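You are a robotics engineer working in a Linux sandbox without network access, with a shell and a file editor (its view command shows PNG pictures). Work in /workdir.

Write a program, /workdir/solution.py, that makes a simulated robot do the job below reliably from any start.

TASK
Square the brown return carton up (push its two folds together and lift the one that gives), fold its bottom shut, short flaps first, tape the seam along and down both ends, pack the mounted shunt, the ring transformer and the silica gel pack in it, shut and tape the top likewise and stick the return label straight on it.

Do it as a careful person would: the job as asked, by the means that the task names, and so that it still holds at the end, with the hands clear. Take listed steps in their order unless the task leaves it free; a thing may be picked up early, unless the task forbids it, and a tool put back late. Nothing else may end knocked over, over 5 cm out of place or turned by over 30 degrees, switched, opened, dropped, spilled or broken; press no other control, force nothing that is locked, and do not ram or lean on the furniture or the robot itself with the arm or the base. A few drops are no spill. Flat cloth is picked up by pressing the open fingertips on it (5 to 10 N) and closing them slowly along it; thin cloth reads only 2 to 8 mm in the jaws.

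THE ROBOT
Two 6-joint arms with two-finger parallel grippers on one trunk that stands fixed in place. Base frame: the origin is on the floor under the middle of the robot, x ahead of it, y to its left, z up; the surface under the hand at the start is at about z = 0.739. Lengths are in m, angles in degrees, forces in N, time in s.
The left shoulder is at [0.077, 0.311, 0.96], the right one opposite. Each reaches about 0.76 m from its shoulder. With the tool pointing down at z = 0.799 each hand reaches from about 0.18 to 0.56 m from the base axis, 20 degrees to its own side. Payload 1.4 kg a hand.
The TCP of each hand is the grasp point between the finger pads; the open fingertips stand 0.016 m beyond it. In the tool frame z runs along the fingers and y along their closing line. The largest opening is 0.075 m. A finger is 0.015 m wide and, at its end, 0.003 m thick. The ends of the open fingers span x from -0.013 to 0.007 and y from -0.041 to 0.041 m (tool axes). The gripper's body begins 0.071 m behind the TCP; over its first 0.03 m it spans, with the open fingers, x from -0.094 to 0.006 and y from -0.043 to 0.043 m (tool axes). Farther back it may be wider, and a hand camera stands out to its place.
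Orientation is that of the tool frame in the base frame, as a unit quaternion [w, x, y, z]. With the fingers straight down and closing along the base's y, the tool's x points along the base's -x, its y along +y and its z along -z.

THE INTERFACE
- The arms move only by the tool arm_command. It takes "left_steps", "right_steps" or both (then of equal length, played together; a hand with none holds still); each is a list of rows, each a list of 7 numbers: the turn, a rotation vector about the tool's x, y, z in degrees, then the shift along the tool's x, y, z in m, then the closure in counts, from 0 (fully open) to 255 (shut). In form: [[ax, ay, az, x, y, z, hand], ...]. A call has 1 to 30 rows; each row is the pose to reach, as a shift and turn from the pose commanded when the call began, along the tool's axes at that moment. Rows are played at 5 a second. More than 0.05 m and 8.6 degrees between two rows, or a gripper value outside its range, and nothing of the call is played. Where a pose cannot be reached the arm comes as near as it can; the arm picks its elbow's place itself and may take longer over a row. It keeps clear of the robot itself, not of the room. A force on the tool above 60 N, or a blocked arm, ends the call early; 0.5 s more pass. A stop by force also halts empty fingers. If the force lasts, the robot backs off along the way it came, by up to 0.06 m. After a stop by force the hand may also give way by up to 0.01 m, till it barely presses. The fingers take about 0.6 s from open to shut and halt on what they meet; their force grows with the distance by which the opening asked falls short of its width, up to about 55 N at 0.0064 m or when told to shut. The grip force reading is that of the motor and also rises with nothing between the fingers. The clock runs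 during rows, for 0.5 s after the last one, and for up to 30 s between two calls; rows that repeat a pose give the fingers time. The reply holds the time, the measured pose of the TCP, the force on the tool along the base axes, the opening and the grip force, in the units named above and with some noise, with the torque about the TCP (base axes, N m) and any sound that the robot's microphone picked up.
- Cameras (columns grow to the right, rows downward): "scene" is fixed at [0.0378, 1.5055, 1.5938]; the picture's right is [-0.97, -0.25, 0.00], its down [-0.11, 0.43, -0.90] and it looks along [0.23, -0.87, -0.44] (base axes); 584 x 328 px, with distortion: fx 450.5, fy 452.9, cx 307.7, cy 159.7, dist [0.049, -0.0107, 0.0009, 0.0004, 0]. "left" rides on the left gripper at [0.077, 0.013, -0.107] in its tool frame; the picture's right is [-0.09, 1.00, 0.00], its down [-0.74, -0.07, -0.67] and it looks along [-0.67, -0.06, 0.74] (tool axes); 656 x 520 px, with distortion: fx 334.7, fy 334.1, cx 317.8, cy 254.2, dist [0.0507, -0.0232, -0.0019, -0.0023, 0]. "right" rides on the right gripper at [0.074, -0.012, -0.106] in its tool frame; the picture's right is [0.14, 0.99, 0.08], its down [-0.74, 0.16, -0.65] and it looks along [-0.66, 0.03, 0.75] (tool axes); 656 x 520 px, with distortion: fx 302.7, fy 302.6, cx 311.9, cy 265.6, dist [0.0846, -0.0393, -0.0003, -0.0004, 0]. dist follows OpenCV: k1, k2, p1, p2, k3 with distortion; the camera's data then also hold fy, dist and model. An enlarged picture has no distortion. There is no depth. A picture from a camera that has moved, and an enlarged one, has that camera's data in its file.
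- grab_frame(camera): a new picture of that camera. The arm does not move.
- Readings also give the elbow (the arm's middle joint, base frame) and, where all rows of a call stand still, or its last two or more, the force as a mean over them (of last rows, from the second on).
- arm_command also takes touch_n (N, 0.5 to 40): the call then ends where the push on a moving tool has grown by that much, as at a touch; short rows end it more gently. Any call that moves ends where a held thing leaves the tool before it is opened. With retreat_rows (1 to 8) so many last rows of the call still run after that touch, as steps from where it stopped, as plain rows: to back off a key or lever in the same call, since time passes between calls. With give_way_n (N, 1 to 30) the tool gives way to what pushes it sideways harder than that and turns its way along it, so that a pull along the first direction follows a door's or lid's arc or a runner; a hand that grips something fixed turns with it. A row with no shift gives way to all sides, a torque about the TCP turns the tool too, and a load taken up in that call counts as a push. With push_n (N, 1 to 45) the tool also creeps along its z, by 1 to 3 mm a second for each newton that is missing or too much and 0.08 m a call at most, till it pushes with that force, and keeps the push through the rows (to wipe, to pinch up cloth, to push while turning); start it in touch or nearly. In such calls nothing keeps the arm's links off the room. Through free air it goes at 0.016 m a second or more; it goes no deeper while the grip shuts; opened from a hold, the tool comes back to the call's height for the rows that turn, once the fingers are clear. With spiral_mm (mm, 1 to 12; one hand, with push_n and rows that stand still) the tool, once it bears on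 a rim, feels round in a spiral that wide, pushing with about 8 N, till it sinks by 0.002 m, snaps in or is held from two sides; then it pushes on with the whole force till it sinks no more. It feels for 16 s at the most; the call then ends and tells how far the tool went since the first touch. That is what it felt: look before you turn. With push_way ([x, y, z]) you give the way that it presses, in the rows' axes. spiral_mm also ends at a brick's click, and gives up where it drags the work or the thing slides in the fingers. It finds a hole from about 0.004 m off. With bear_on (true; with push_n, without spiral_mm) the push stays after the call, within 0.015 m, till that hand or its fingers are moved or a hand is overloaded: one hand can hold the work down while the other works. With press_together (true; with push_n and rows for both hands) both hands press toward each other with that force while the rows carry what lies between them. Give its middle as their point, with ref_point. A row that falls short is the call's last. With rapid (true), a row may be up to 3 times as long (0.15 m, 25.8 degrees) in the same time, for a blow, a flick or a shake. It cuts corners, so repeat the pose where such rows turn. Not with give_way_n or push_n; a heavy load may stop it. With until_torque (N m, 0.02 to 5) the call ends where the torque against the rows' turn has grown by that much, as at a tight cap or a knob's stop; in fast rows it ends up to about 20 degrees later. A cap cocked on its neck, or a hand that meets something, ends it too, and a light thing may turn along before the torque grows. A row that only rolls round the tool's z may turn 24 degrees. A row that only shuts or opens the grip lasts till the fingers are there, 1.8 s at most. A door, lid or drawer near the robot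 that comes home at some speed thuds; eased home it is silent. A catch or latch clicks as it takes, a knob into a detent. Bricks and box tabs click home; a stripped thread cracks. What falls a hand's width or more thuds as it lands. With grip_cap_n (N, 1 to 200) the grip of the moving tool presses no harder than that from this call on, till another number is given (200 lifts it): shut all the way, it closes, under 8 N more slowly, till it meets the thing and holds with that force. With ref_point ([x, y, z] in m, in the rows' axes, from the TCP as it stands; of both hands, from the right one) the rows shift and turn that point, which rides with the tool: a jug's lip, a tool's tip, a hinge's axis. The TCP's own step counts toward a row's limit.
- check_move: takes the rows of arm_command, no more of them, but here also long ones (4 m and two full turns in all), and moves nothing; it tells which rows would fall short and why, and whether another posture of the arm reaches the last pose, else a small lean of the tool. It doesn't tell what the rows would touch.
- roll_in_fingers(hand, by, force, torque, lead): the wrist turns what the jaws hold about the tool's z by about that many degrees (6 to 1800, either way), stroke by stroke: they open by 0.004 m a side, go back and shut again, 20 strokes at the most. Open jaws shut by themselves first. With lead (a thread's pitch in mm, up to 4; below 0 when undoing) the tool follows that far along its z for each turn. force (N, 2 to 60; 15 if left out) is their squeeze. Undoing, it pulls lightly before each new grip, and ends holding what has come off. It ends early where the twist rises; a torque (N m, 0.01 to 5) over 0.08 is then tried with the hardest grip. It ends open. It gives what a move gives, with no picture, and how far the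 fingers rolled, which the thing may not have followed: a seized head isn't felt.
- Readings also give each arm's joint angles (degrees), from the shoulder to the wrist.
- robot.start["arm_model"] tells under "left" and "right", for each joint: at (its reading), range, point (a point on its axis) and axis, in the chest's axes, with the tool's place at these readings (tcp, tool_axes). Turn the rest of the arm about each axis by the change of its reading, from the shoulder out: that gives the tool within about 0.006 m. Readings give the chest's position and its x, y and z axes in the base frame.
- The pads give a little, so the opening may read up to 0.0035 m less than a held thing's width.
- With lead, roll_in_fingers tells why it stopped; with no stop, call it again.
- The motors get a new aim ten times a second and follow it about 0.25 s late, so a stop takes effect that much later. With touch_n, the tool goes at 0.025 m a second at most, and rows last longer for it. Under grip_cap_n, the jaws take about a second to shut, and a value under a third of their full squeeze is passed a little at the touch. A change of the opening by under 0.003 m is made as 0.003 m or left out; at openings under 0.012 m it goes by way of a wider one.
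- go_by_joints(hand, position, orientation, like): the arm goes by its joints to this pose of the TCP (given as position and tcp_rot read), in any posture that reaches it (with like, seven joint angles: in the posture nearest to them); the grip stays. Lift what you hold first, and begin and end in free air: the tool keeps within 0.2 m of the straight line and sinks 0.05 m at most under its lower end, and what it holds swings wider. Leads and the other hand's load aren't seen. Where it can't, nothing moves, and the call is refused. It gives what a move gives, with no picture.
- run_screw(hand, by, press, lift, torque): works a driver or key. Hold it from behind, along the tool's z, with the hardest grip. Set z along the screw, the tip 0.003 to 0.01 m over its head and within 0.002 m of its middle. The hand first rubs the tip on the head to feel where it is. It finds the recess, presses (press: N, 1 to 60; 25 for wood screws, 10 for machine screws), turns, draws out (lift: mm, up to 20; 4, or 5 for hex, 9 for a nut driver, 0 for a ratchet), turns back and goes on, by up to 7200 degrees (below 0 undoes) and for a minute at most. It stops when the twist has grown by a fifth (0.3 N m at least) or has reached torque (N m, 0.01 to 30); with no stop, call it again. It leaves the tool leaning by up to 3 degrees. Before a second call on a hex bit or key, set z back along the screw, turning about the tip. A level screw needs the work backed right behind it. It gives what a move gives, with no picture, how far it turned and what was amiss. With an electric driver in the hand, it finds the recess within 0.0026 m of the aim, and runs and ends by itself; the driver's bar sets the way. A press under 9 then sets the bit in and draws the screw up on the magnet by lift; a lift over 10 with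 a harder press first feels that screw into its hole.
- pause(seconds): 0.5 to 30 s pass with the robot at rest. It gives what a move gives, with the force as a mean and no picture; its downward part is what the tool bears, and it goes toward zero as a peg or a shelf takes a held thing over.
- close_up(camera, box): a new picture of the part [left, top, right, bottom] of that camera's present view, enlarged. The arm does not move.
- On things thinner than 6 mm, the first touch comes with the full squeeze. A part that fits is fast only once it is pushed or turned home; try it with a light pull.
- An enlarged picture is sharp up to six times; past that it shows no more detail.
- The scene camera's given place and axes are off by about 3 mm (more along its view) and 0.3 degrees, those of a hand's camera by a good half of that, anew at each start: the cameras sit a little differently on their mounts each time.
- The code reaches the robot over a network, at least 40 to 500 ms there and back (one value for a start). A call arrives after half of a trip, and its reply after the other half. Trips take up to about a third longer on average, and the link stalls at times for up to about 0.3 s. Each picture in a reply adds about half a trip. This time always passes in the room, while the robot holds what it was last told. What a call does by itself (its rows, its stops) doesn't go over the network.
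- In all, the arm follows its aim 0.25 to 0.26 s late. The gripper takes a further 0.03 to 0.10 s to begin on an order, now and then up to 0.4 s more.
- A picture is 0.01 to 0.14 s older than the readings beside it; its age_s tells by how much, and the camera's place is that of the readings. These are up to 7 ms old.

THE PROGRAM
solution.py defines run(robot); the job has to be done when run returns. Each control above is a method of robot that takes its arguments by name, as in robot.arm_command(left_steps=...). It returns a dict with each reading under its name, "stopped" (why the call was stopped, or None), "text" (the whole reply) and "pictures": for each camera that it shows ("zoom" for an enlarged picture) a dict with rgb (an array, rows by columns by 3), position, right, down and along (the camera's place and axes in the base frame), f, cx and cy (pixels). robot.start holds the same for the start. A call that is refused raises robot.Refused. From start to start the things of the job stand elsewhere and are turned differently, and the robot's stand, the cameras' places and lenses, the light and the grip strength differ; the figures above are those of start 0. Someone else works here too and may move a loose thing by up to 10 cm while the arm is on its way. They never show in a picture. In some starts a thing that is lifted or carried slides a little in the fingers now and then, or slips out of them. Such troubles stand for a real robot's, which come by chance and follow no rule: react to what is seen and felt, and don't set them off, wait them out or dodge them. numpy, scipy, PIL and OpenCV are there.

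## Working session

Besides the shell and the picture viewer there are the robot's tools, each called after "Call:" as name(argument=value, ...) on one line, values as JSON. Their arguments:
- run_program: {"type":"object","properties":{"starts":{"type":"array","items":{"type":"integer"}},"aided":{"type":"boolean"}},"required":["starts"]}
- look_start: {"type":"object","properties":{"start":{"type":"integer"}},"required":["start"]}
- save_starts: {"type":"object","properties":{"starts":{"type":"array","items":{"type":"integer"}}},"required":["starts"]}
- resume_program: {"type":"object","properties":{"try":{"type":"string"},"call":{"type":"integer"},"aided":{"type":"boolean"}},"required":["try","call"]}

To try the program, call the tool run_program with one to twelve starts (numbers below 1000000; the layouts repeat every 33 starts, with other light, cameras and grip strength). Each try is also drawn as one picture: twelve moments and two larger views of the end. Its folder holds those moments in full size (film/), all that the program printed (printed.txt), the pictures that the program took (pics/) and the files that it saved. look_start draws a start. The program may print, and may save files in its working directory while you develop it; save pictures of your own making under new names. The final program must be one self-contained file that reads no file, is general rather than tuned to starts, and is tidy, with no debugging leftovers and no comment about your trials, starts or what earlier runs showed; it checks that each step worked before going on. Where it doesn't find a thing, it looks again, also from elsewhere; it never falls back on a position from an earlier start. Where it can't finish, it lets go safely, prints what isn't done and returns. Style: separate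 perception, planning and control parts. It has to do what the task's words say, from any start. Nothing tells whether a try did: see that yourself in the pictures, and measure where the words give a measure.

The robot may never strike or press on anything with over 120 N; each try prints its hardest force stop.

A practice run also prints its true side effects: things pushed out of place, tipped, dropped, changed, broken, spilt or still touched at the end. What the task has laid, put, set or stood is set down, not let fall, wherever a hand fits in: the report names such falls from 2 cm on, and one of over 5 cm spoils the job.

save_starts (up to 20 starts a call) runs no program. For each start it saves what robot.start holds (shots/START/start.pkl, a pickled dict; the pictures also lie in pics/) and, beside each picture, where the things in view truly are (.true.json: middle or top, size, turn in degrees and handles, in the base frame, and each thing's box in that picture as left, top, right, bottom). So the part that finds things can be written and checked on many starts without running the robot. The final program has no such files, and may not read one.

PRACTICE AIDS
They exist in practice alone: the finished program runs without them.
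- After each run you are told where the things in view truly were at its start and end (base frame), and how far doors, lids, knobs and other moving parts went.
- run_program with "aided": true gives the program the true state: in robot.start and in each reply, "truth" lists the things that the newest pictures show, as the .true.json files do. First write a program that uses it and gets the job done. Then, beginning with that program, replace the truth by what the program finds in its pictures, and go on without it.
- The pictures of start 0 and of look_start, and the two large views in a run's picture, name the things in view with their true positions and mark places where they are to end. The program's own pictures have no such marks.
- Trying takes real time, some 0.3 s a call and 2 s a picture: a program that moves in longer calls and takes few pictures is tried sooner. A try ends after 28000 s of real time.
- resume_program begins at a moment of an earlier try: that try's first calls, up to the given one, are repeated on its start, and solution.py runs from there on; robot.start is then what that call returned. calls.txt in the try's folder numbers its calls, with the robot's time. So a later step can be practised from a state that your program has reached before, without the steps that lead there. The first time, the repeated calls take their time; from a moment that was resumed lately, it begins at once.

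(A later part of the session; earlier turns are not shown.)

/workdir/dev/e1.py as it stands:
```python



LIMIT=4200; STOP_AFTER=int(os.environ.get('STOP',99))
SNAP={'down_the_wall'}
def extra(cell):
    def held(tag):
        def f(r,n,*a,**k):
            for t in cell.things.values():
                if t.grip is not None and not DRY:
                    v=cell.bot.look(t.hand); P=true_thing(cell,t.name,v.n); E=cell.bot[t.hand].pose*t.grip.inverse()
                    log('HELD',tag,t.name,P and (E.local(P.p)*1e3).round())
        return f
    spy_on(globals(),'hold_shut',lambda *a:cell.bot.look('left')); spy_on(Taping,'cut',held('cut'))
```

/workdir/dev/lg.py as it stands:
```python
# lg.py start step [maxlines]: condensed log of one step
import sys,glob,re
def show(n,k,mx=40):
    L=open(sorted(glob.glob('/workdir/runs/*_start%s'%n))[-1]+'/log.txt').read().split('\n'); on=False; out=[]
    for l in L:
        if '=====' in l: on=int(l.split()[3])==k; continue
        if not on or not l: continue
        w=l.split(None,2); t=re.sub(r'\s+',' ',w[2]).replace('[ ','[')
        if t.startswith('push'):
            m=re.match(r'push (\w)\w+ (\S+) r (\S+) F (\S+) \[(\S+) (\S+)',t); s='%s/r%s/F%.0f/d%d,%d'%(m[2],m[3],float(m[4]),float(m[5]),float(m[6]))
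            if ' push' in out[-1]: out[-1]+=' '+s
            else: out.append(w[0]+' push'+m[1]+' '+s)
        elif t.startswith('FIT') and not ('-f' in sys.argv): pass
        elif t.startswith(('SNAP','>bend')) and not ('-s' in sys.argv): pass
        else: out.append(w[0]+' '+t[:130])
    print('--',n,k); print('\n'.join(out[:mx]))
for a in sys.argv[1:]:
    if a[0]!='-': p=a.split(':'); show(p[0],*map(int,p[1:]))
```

```bash
cd /workdir && wc -l src/*.py && cat dev/b.sh dev/build.sh dev/all.sh
```

```text
   188 src/a_geometry.py
   278 src/b_models.py
   260 src/c_vision.py
   325 src/d_finding.py
   139 src/e_planning.py
   576 src/f_plans.py
   274 src/g_control.py
   214 src/h_workcell.py
   166 src/i_handling.py
   382 src/j_carton.py
   140 src/k_job.py
  2942 total
#!/bin/bash
cd /workdir; dev/build.sh dev/hooks.py dev/e1.py >/dev/null && [ -n "$1" ] && OMP_NUM_THREADS=1 OPENBLAS_NUM_THREADS=1 python3 dev/dry.py "$@"; true
#!/bin/bash
cd /workdir; cat src/*.py > solution.py; for f in "$@"; do cat $f >> solution.py; done; python3 -m py_compile solution.py && echo built
#!/bin/bash
# dry run on the given layouts (default all), two at a time; prints only troubles
cd /workdir; dev/b.sh; export OMP_NUM_THREADS=1 OPENBLAS_NUM_THREADS=1
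echo ${@:-$(seq 0 32)} | xargs -n1 -P2 sh -c 'python3 dev/dry.py $0 2>&1 | grep -v "^real" | sed "s/Trouble while trying to //; s/robot t //" | uniq | tr "\n" " " | cut -c1-330' | sed 's/^-- //' | sort -n > /tmp/all.txt
grep -E '^[0-9]+ DONE' /tmp/all.txt | sed 's/ DONE /:/' | tr -d '\n'; echo; grep -vE '^[0-9]+ DONE' /tmp/all.txt
```

```bash
cd /workdir && diff -r bak/src076 src; python3 dev/lg.py 136:7:80
```

```text
diff -r bak/src076/e_planning.py src/e_planning.py
3c3,4
< ROBOT_BODY = Boxes.between([-.1, -.5, .825], [.155, .5, .895]) + Boxes.between([-.2, -.07, 0], [.03, .07, 1.8])
---
> ROBOT_BODY = (Boxes.between([-.1, -.5, .825], [.163, .5, .895]) + Boxes.between([-.2, -.07, 0], [.03, .07, 1.8])
>               + Boxes.between([.02, .25, .89], [.11, .35, .98]) + Boxes.between([.02, -.35, .89], [.11, -.25, .98]))
diff -r bak/src076/f_plans.py src/f_plans.py
179c179
<     """What the flat carton sweeps on its way, and the room for the hand that lifts its fold."""
---
>     """What the flat carton sweeps on its way, and the room for the hands that square it."""
181a182
>     hands = Boxes.between([.26, -.08, -.01], [.385, .08, .1]) + Boxes.between([-.03, -.2, -.01], [.07, -.13, .1])
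183c184
<                 for s in np.linspace(0, 1, 9)), Boxes.between([.26, -.07, -.01], [.385, .09, .1]).at(target.pose))
---
>                 for s in np.linspace(0, 1, 9)), hands.at(target.pose))
-- 136 7
453 >pick ring transformer
457 GLANCE ring transformer [457] [0.45 0.375] 176 m 0.84 v 1.00 s 1.00 ERR [-2. 2.] 0.0
459 GRIP left 0.0571
460 PACK [60. 2.905 5.83 ] z [0.423 0.188 -0.887] tilt 12 beside 22 gaps [60. 21. 13. 13. 13. 3. 2.] m 29
463 TROUBLE Trouble while trying to pack the ring transformer: the carton has moved.
463 >let_go
466 PARK ring transformer [0.445 0.378] 7
466 >put ring transformer
468 >set_down ring transformer
480 CARTON [0.324 -0.117 0.8 ] yaw 59 up 1 op 88 fl [90 90 90 90 0 0 0 0]
480 PAIR plan_turn [14. 33. 42.] [22. 115. 26.] gap 40
480 >lead_by_flaps
486 GRIP left 0.0026
491 GRIP right 0.0026
502 CARTON [0.429 0.034 0.8 ] yaw 55 up 1 op 89 fl [90 90 90 90 0 0 0 0]
502 >pick ring transformer
505 GLANCE ring transformer [505] [0.444 0.376] 7 m 0.86 v 1.00 s 1.00 ERR [-0. 6.] -0.1
510 FAIL pick the ring transformer is not in the hand
510 TROUBLE Trouble while trying to pack the ring transformer: the ring transformer is not in the hand.
510 >let_go
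518 CARTON [0.426 0.033 0.8 ] yaw 55 up 1 op 90 fl [90 90 90 90 0 0 0 0]
521 FIND ring transformer [521] None
523 FIND ring transformer [523] None
525 FIND ring transformer [525] None
527 FIND ring transformer [527] [0.499 0.344] -4 m 0.86 v 1.00 s 1.01 ERR [0. 5.] -1.5
527 >pick ring transformer
530 GLANCE ring transformer [530] [0.499 0.342] -3 m 0.85 v 1.00 s 1.01 ERR [1. 2.] -0.6
532 GRIP left 0.0571
533 PACK [60. 2.905 5.83 ] z [0.423 0.188 -0.887] tilt 12 beside 22 gaps [60. 21. 13. 14. 13. 3. 2.] m 29
538 >set_down ring transformer
546 CARTON [0.427 0.034 0.8 ] yaw 55 up 1 op 89 fl [90 90 90 90 0 0 0 0]
549 FIND ring transformer [549] [0.398 -0.01 ] 145 m 0.80 v 1.00 s 1.02 ERR [-2. 0.] -0.8
```

```bash
cd /workdir && cat src/g_control.py src/h_workcell.py
```

```text
# ======================================================================== control: soft arms in true coordinates

JOINT_BIAS = np.array([0, .1, .14, 0, 0, 0])
OPEN, SHUT = 0, 255


def friction_band(q):
    """Degrees by which each joint trails its command; friction grows with the weight that a joint bears."""
    reach = 0.26 * (sind(q[1]) + cosd(q[1] + q[2] - 104)) + 0.1 * sind(q[1] + q[2] + q[3])
    return np.array([.34, .55 + 1.4 * abs(reach), .74, .5 + .7 * abs(sind(q[1] + q[2] + q[3])), .68, .6])


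def closure(opening):
    return int(np.clip(round(255 * (1 - opening / FULL_OPENING)), 0, 255))


class Arm:
    """One arm's state: its readings, the pose it was told, and the true pose and force that this aims at."""

    def __init__(self, hand, model, reply):
        self.hand, self.model, self.q, self.drag = hand, model, None, np.zeros(6)
        self.read(reply)
        self.told, self.aim, self.grip = read_pose(reply, hand), self.q, closure(self.opening)
        self.force, self.spring = np.zeros(3), np.zeros(6)
        self.bearing, self.adrift, self.idle, self.squeeze = False, True, True, 200
        self.carry()

    def carry(self, balls=np.zeros((0, 4)), weight=0.0, middle=np.zeros(3), point=np.zeros(3)):
        """Note what the hand holds: its shape, weight and middle, and the point that it works with (tool frame)."""
        self.load_balls, self.weight, self.middle, self.point = balls, weight, middle, point

    def halt(self, told):
        """A stop of either arm takes the tension out of both."""
        self.told, self.aim, self.force, self.spring, self.adrift = told, self.q, np.zeros(3), np.zeros(6), True

    def read(self, reply):
        pose = read_pose(reply, self.hand)
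        before, self.q = self.q, inverse(self.hand, pose.p, pose.R)
        if before is not None:
            self.drag = np.where(np.abs(self.q - before) > 0.3, np.sign(self.q - before), self.drag)
        self.opening, self.felt = reply[self.hand + '_grip_width'], np.array(reply[self.hand + '_force'])

    @property
    def pose(self):
        return self.model.tool(self.q)

    @property
    def goal(self):
        return self.model.tool(self.aim)

    def told_joints(self):
        return inverse(self.hand, self.told.p, self.told.R)

    def tool_balls(self):
        return np.vstack([gripper_balls(self.opening), self.load_balls])

    def balls(self):
        centres, radii = arm_balls(self.model, self.q[None], self.tool_balls())
        return centres[0], radii

    def keep_out(self):
        """Balls round the arm where it is, and where it has been told to be: the robot keeps the other arm off these."""
        (centres, radii), (told, told_radii) = self.balls(), arm_balls(self.model.as_read(), self.told_joints(), np.zeros((0, 4)))
        return np.vstack([centres, told]), np.concatenate([radii, told_radii])

    def twist(self, q, force, point):
        """How far the joints' springs are wound up by a force at a point of the tool."""
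        p, R, points, axes = self.model.chain(q)
        torque = (np.cross((p + R @ point)[..., None, :] - points, force[..., None, :]) * axes).sum(-1)
        return np.degrees(torque / JOINT_STIFFNESS)

    def exerted(self):
        """The force that the joints' springs put on the working point."""
        per_newton = self.twist(np.tile(self.q, (3, 1)), np.eye(3), self.point).T
        wound = self.told_joints() - self.q + JOINT_BIAS - self.twist(self.q, self.weight * Z, self.middle)
        band = friction_band(self.q)
        return np.linalg.lstsq(per_newton / band[:, None], wound / band - self.drag, rcond=None)[0]

    def sample(self, steps, counts):
        """Joint angles, closures and forces of the rows that lead through these steps."""
        poses, grips, forces, pose, grip, force = [], [], [], self.goal, self.grip, self.force
        for step, count in zip(steps, counts):
            grip = grip if step.grip is None else step.grip
            new_force = force if step.force is None else np.asarray(step.force, float)
            for share in np.arange(1, count + 1) / count:
                poses.append(pose.towards(step.pose, share))
                grips.append(grip)
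                forces.append(force + share * (new_force - force))
            pose, force = step.pose, new_force
        q = self.model.joints(poses)
        if np.any((q < JOINT_LOW - 3) | (q > JOINT_HIGH + 3)):
            raise Failure('a pose is out of the %s arm\'s reach' % self.hand)
        return q, grips, np.array(forces)

    def lead(self, q, forces):
        """Joint angles to ask for, so that the arm gets to q against its friction and exerts these forces."""
        springs = self.twist(q, forces, self.point) + self.twist(q, self.weight * Z, self.middle)
        at = self.aim if self.bearing else self.q
        slack = np.clip(self.told_joints() - self.spring - at + JOINT_BIAS, -friction_band(at), friction_band(at))
        asked = []
        for target in q:
            moves = np.abs(target - at) > 0.12
            slack = np.where(moves, friction_band(target) * np.sign(target - at), 0.75 * slack)
            at = np.where(moves, target, at)
            asked.append(at + slack - JOINT_BIAS)
        return np.clip(asked + springs, JOINT_LOW + 1, JOINT_HIGH - 1), springs


class Control:
    """Moves the arms and takes pictures."""

    def __init__(self, robot):
        self.robot, self.calibration = robot, Calibration(robot.start)
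        self.arms = {h: Arm(h, self.calibration.arms[h], robot.start) for h in HANDS}
        self.hues, self.sounds = {}, ''

    def __getitem__(self, hand):
        return self.arms[hand]

    def _take(self, reply):
        for arm in self.arms.values():
            arm.read(reply)
        self.sounds += str(reply.get('heard', ''))
        return reply

    def _rows(self, asked, grips):
        """Tool poses for these joint angles, with more rows put in where a step would be too long."""
        rows, last = {h: [] for h in asked}, {h: self[h].told for h in asked}
        poses = {h: [Pose(p, R) for p, R in zip(*forward(h, q)[:2])] for h, q in asked.items()}
        for k in range(len(next(iter(asked.values())))):
            parts = 1 + int(max(max(norm(poses[h][k].p - last[h].p) / 0.048, last[h].angle_to(poses[h][k]) / 8.3)
                                for h in asked))
            for h in asked:
                rows[h] += [(last[h].towards(poses[h][k], (j + 1) / parts), grips[h][k], k) for j in range(parts)]
                last[h] = poses[h][k]
        return rows

    def _play(self, plans, hold=1):
        """Play rows of (joint angles, closures, forces) for one or both hands."""
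        asked, springs, grips = {}, {}, {}
        for h, (q, grip, force) in plans.items():
            asked[h], springs[h] = self[h].lead(q, force)
            grips[h] = grip
        rows = {h: r + r[-1:] * hold for h, r in self._rows(asked, grips).items()}
        for first in range(0, len(next(iter(rows.values()))), 30):
            part = {h: r[first:first + 30] for h, r in rows.items()}
            steps = {h + '_steps': [[*map(float, turn_vector(self[h].told.R.T @ pose.R)),
                                     *map(float, self[h].told.local(pose.p)), int(grip)] for pose, grip, _ in r]
                     for h, r in part.items()}
            before = {h: read_pose_of(arm) for h, arm in self.arms.items()}
            reply = self._take(self.robot.arm_command(**steps))
            short = re.search(r'(\w+) hand out of reach\D*(\d+)', reply['text'])
            for h, r in part.items():
                arm, last = self[h], r[int(short.group(2)) - 1 if short else -1]
                arm.told, arm.grip, k = self._stop_place(arm, r, reply) if reply['stopped'] else last
                arm.aim, arm.force, arm.spring = plans[h][0][k], plans[h][2][k], springs[h][k]
            if reply['stopped']:
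                for h, arm in self.arms.items():
                    arm.halt(arm.told if h in part else before[h])
                raise Failure('a move was stopped: ' + reply['stopped'])
            if short:
                self[short.group(1)].adrift = True
                raise Failure('the %s arm fell short' % short.group(1))

    @staticmethod
    def _stop_place(arm, rows, reply):
        """After a stop the robot keeps the point of the rows' line that is nearest to where the tool is."""
        found = re.search(r'row (\d+)', reply['stopped'])
        played = rows[:int(found.group(1))] if found else rows
        if 'the measured one' in reply['stopped']:
            return (read_pose(reply, arm.hand), *played[-1][1:])
        at, options = read_pose(reply, arm.hand).p, []
        for before, (pose, grip, k) in zip([arm.told] + [row[0] for row in played], played):
            line = pose.p - before.p
            share = np.clip((at - before.p) @ line / (line @ line + 1e-12), 0, 1)
            options.append((before.towards(pose, share), grip, k))
        return min(options[::-1], key=lambda option: norm(option[0].p - at))

    def move(self, ways, pace=0.015, hold=1):
        """Move in straight lines, `pace` metres a row. `ways` gives each hand equally many poses or steps."""
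        ways = {h: [s if isinstance(s, Step) else Step(s) for s in way] for h, way in ways.items()}
        counts = []
        for h, way in ways.items():
            poses = [self[h].goal] + [s.pose for s in way]
            forces = list(itertools.accumulate([s.force for s in way], lambda a, b: a if b is None else b,
                                               initial=self[h].force))
            counts.append([max(norm(b.p - a.p) / pace, a.angle_to(b) / min(6, 300 * pace), norm(np.subtract(g, f)) / 2, 1)
                           for a, b, f, g in zip(poses, poses[1:], forces, forces[1:])])
        counts = np.ceil(np.max(counts, 0) - 1e-6).astype(int)
        self._play({h: self[h].sample(way, counts) for h, way in ways.items()}, hold)

    def go(self, hand, *way, **options):
        self.move({hand: way}, **options)

    def settle(self, hand, pose=None, within=0.0015, tries=3):
        """Go to a pose in free air and correct what is left."""
        pose = pose or self[hand].goal
        for _ in range(tries):
            if norm(self[hand].pose.p - pose.p) < within and norm(self[hand].goal.p - pose.p) < within:
                break
            self.go(hand, pose, pace=0.006)

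    def follow(self, hand, way):
        """Go along a way given by joint angles."""
        rows = []
        for a, b in zip(way, way[1:]):
            line = forward(hand, np.linspace(a, b, 9))
            length = norm(np.diff(line[0], axis=0)).sum()
            count = int(max(length / 0.036, norm(b - a) / 7.5)) + 1
            rows += list(np.linspace(a, b, count + 1)[1:])
        before = rows[-2] if len(rows) > 1 else way[0]
        rows[-1:] = [before + share * (rows[-1] - before) for share in (0.55, 0.87, 1)]
        arm = self[hand]
        arm.bearing = False
        self.anchor(hand)
        self._play({hand: (np.array(rows), [arm.grip] * len(rows), np.tile(arm.force, (len(rows), 1)))})
        arm.adrift |= norm(arm.pose.p - arm.goal.p) > 0.015
        self.anchor(hand)

    def anchor(self, hand):
        """Make the commanded pose exactly known again, in free air. Where the robot refuses, it is left for later."""
        arm = self[hand]
        if arm.adrift:
            x, y, z, w = (float(c) for c in Rotation.from_matrix(arm.told.R).as_quat())
            with contextlib.suppress(self.robot.Refused):
                self._take(self.robot.go_by_joints(hand=hand, position=[float(c) for c in arm.told.p], orientation=[w, x, y, z]))
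                arm.adrift = False

    def grip(self, hand, value, squeeze=200):
        """Set the closure, and the most newtons that the fingers may press with. Gives their opening."""
        arm = self[hand]
        if (value, squeeze) != (arm.grip, arm.squeeze):
            options = {} if squeeze == arm.squeeze else {'grip_cap_n': squeeze}
            arm.grip, arm.squeeze = value, squeeze
            reply = self._take(self.robot.arm_command(**{hand + '_steps': [[0.0] * 6 + [int(value)]] * 3}, **options))
            if 'out of reach' in reply['text']:
                arm.halt(read_pose(reply, hand))
        return arm.opening

    def pause(self, seconds=0.5):
        self._take(self.robot.pause(seconds=seconds))

    def look(self, camera, box=None):
        """A new picture, or an enlarged part of one, with the robot's own parts marked as hidden."""
        if box is None:
            picture = self.robot.grab_frame(camera=camera)['pictures'][camera]
        else:
            picture = self.robot.close_up(camera=camera, box=[int(c) for c in box])['pictures']['zoom']
        return self.view(camera, picture, box is not None)

    def view(self, camera, picture, enlarged=False):
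        joints, given = None, camera_pose(picture)
        if camera == 'scene':
            pose = self.calibration.camera(camera) * self.calibration.scene_given.inverse() * given
        else:
            arm = self[camera]
            tool = read_pose_of(arm) if enlarged else given * arm.model.mount.inverse()
            joints = inverse(camera, tool.p, tool.R)
            pose = self.calibration.camera(camera, joints) * (tool * arm.model.mount).inverse() * given
        view = View(camera, picture, pose, joints)
        for hand, arm in self.arms.items():
            if hand == camera:
                for hull in gripper_hulls(arm.opening):
                    view.hide(arm.model.tool(joints)(hull))
            else:
                view.hide_balls(*arm.balls())
        view.balance(*self.hues.get(camera, ()))
        return view


def read_pose_of(arm):
    return Pose(*forward(arm.hand, arm.q)[:2])


# ======================================================================== control: getting about and looking round

UNSEEN = (Boxes.between([.2, -1, 0], [1.2, 1, .8]) + Boxes.between([.68, -1, 0], [1.2, 1, 1.03])
          + Boxes.between([.15, -1, 0], [1.2, -.5, 2]))
REST = np.array([-17.0, -3, 95, 84, 90, -17])


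class Workcell:
    """The robot, with what it knows of the things around it."""

    def __init__(self, robot):
        self.bot, self.things, self.carton, self.packed = Control(robot), {}, None, {}
        self.table, self.fixed, self.doubts = 0.74, UNSEEN, []
        self.desk = self.half_width = self.spot = self.lying_spot = None
        self.rng = np.random.default_rng(1)

    def lay_out(self, desk, half_width, leaflet):
        """Note the table, what stands beside and on it, and the spots where the carton is worked on."""
        self.desk, self.half_width = desk, half_width
        sides = Boxes.between([-.2, -2, -1], [1, -half_width - .01, 2]) + Boxes.between([.3, half_width, -1], [1, 2, 2])
        self.fixed = sides.at(desk) + LEAFLET.at(leaflet)
        edge = desk.p @ desk.R[:, 0] / desk.R[0, 0]
        self.spot, self.lying_spot = (np.array([x + max(0, edge - 0.33), 0, self.table]) for x in (0.43, 0.47))

    def table_box(self):
        return Boxes.between([-1, -2, 0], [2, 2, self.table])

    def off_table(self):
        return (Boxes.between([-1, -2, -1], [0, 2, 1]) + Boxes.between([-1, self.half_width, -1], [1, 2, 1])).at(self.desk)

    def contents(self):
        return sum(self.packed.values(), Boxes()).at(self.carton.pose)

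    def room(self, *ignore):
        parts = {name: thing.boxes() for name, thing in self.things.items() if thing.grip is None}
        parts.update(table=self.table_box(), carton=self.carton.panels if self.carton else Boxes())
        return sum((boxes for name, boxes in parts.items() if name not in ignore), self.fixed)

    def space(self, hand, alone=False):
        arm = self.bot[hand]
        return Space(arm.model, arm.tool_balls(), self.room(), None if alone else self.bot[OTHER[hand]].keep_out())

    def travel(self, hand, pose):
        goal = self.bot[hand].model.joints([pose])[0]
        if joint_margin(goal) < -6:
            raise Failure('a pose is out of the %s arm\'s reach' % hand)
        self.take_posture(hand, goal)

    def take_posture(self, hand, goal):
        """Go to these joint angles by a free way. The other arm makes room if it is idle."""
        arm, other = self.bot[hand], self.bot[OTHER[hand]]
        arm.idle = False
        line = arm_balls(arm.model, np.linspace(arm.q, goal, 12)[2:], arm.tool_balls())
        if other.idle and ball_gaps(line, other.balls()).min() < 0.06:
            self.rest(other.hand)
        self.bot.follow(hand, self.space(hand).find_way(arm.q, goal))

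    def rest(self, *hands):
        for hand in hands:
            if norm(self.bot[hand].aim - REST) > 2:
                self.take_posture(hand, REST)
            self.bot[hand].idle = True

    def outlooks(self, hand, target, distances, lowest, tilts):
        """Joint angles at which this hand's camera has a free view of a point, its lines of sight and their tilts."""
        model, other = self.bot[hand].model, self.bot[OTHER[hand]]
        limits = np.transpose([(0, 360), (lowest, 90), distances, (0, 360), tilts])
        around, up, far, spin, tilt = self.rng.uniform(*limits, (5000, 5)).T
        toward = rot(Z, around) @ rot(Y, -up)
        lines = far[:, None] * toward[..., 0]
        q = model.joints(Pose(target + lines, toward @ frame(-X, x=Y) @ rot(Z, spin) @ rot(X, -tilt)) * model.mount.inverse())
        good = np.flatnonzero(joint_margin(q) > 6)
        good = good[self.space(hand, alone=other.idle).clearance(q[good]) > 0.04]
        if self.carton and norm((target - self.carton.middle)[:2]) > 0.15:
            good = good[self.carton.panels.distance(target + np.linspace(0.2 * lines[good], lines[good], 12)).min(0) > 0.04]
        if not len(good):
            raise Failure('the %s camera cannot get a view' % hand)
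        return q[good], lines[good], tilt[good]

    def watch(self, hand, target, distance, way=Z):
        """A picture of a point, taken as nearly as is handy from this distance and direction."""
        arm = self.bot[hand]
        q, lines, tilt = self.outlooks(hand, target, (0.85 * distance, 1.3 * distance), 25, (14, 25))
        fitness = unit(lines) @ unit(way) - np.abs(norm(lines) - distance) + tilt / 150 - norm(q - arm.q) / 1500
        self.take_posture(hand, q[fitness.argmax()])
        arm.idle = True
        return self.bot.look(hand)

    def find_flat(self):
        """Look for the flat carton, from one side after the other."""
        near = np.array([0.45, 0.03, self.table])
        for hand, way in itertools.product(HANDS, (Z, Z - 0.5 * X, Z + 0.5 * Y)):
            self.rest(OTHER[hand])
            view = self.watch(hand, near, 0.47, way)
            pose = find_flat_carton(view, self.table, near)
            if pose is not None:
                self.carton = Carton(pose)
                return
            card = view.on_plane(np.argwhere(view.card * view.free > 0.8)[::9, ::-1], self.table)
            card = card[norm(card - near) < 0.35]
            near = np.median(card, 0) if len(card) > 200 else near
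        raise Failure('the carton was not found')

    def calibrate(self, count=7):
        """Find the arms' and cameras' errors from pictures of the flat carton in many postures. Gives those pictures."""
        calibration, views = self.bot.calibration, []
        calibration.sightings = []
        for hand in HANDS:
            self.rest(OTHER[hand])
            views.append(self.watch(hand, self.carton.middle, 0.47))
            self.bot.hues[hand] = views[-1].grey, views[-1].tint
            for q in varied_postures(self.outlooks(hand, self.carton.middle, (0.3, 0.4), 35, (12, 18))[0], self.bot[hand].q, count, 4):
                self.take_posture(hand, q)
                views.append(self.bot.look(hand))
                if calibration.sight(views[-1], self.carton.pose):
                    self.carton = Carton(calibration.solve(self.carton.pose))
                if calibration.count(hand) == count:
                    break
            if calibration.count(hand) < count - 1:
                raise Failure('the pictures of the flat carton disagree')
        self.table = self.carton.pose.p[2] - CARD / 2
        for view in views:
            view.pose = calibration.camera(view.camera, view.joints)
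        return views

    def survey(self):
        """Find the carton, the robot's own errors, the table and all loose things."""
        for hand in HANDS:
            self.bot.anchor(hand)
            self.bot.grip(hand, SHUT)
        self.things, self.carton, self.bot.hues, self.fixed = {}, None, {}, UNSEEN
        self.find_flat()
        views = self.calibrate()
        for hand in ('right', 'left'):
            views += [self.watch(hand, self.carton.middle * [0, 1, 1] + [x, y * SIDE[hand], 0], 0.42)
                      for x, y in ((0.58, 0.3), (0.46, 0.45))]
            self.rest(hand)
        desk, half_width = find_table(views, np.array([*self.carton.middle[:2], self.table]))
        self.lay_out(desk, half_width, find_leaflet(views, desk))
        for name in (GUN, LABEL) + GOODS:
            self.things[name] = self.search(name, views)

    def search(self, name, views=()):
        """Find a thing on its side of the table, with more pictures from elsewhere as long as it doesn't show."""
        hand, views = BUILDS[name].hand, list(views)
        middle, taken = self.desk([0.25, 0.33 * SIDE[hand], 0]), self.room(name, 'table')
        for x, y in ((0, 0), (0.18, -0.2), (0.15, 0.12), (-0.1, 0.12), (-0.1, -0.2), (0.1, -0.1), (0, 0)):
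            sighting = find_thing(name, views, self.table, middle, 0.36, taken)
            near = sighting.pose.p if sighting else middle + [x, y * SIDE[hand], 0]
            views.append(self.watch(hand, near, 0.3 if sighting else 0.38))
            sighting = find_thing(name, views[-1:], self.table, near, 0.03 if sighting else 0.25, taken)
            if sighting:
                return Thing(name, sighting.pose, sighting.scale)
        raise Failure('the %s was not found' % name)

    def see(self, thing):
        """Find a thing anew."""
        view = self.watch(thing.hand, thing.pose.p, 0.32)
        sighting = find_thing(thing.name, [view], self.table, thing.pose.p, 0.14, self.room(thing.name, 'table'))
        thing.pose, thing.lost = (sighting or self.search(thing.name)).pose, False

    def glance(self, thing):
        """Tell from where the hand is whether a thing still lies in its place, and note that more exactly."""
        sighting = confirm_thing(thing, self.bot.look(thing.hand))
        if sighting is None or norm(sighting.pose.p - thing.pose.p) > 0.02 or sighting.pose.angle_to(thing.pose) > 15:
            return False
        thing.pose = sighting.pose
        return True

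    def find_inside(self, thing):
        """Tell whether a thing shows on the floor of the open carton, and note where."""
        floor, looks = carton_floor(self), PACKED_SHUNT if thing.name == SHUNT else thing.name
        for x, y in (SLOTS[thing.name], (-0.04, 0), (0.04, 0)):
            view = self.watch(thing.hand, floor([x, y, 0.02]), 0.38, floor.R @ [-x, -y, 0.25])
            sighting = find_thing(looks, [view], floor.p[2], floor.p, 0.1)
            if sighting:
                thing.pose = sighting.pose
                return True
        return False

    def within_walls(self, thing):
        return np.all(np.abs(carton_floor(self).local(thing.pose.p)[:2]) < [LENGTH / 2, WIDTH / 2])

    def note_packed(self, thing):
        self.packed[thing.name] = self.things.pop(thing.name).boxes().at(self.carton.pose.inverse())

    def carton_view(self, hand):
        target = np.array([*self.carton.middle[:2], self.carton.panels.corners()[..., 2].max() - 0.05])
        return self.watch(hand, target, 0.42, [-0.25, 0.65 * SIDE[hand], 0.72])

    def see_carton(self):
        """Fit the carton's state to new pictures, and give those. It may have slid, or be in one of the states in `doubts`."""
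        for k in range(3):
            views, guesses = [self.carton_view(hand) for hand in HANDS], [self.carton] + self.doubts
            may_topple = k > 0 and self.carton.upper_end is not None and not self.packed
            carton, share = locate_carton(views, guesses + self.carton.toppled(self.table) * may_topple)
            if share > 0.45 and norm((carton.middle - self.carton.middle)[:2]) < 0.09:
                self.carton, self.doubts = carton, []
                return views
            self.carton, *self.doubts = [carton] * int(share > 0.45) + [g.moved(g.slide(carton.middle, 0.0)) for g in guesses]
        raise Failure('the carton was not found')

    def expect(self, carton):
        """Look at the carton after work that should have left it in this state."""
        self.carton, self.doubts = carton, [self.carton] + [doubt for doubt in self.doubts if doubt is not carton]
        return self.see_carton()

    def check_carton(self, hand):
        """Make sure from where a hand is that the carton is still in its place."""
        carton, fit = fit_carton([self.bot.look(hand)], self.carton, 0.008, 2.0, 3.0)
        if fit.count > 30 and (fit.share < 0.3 or norm(carton.middle - self.carton.middle) > 0.018):
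            raise Failure('the carton has moved')
```

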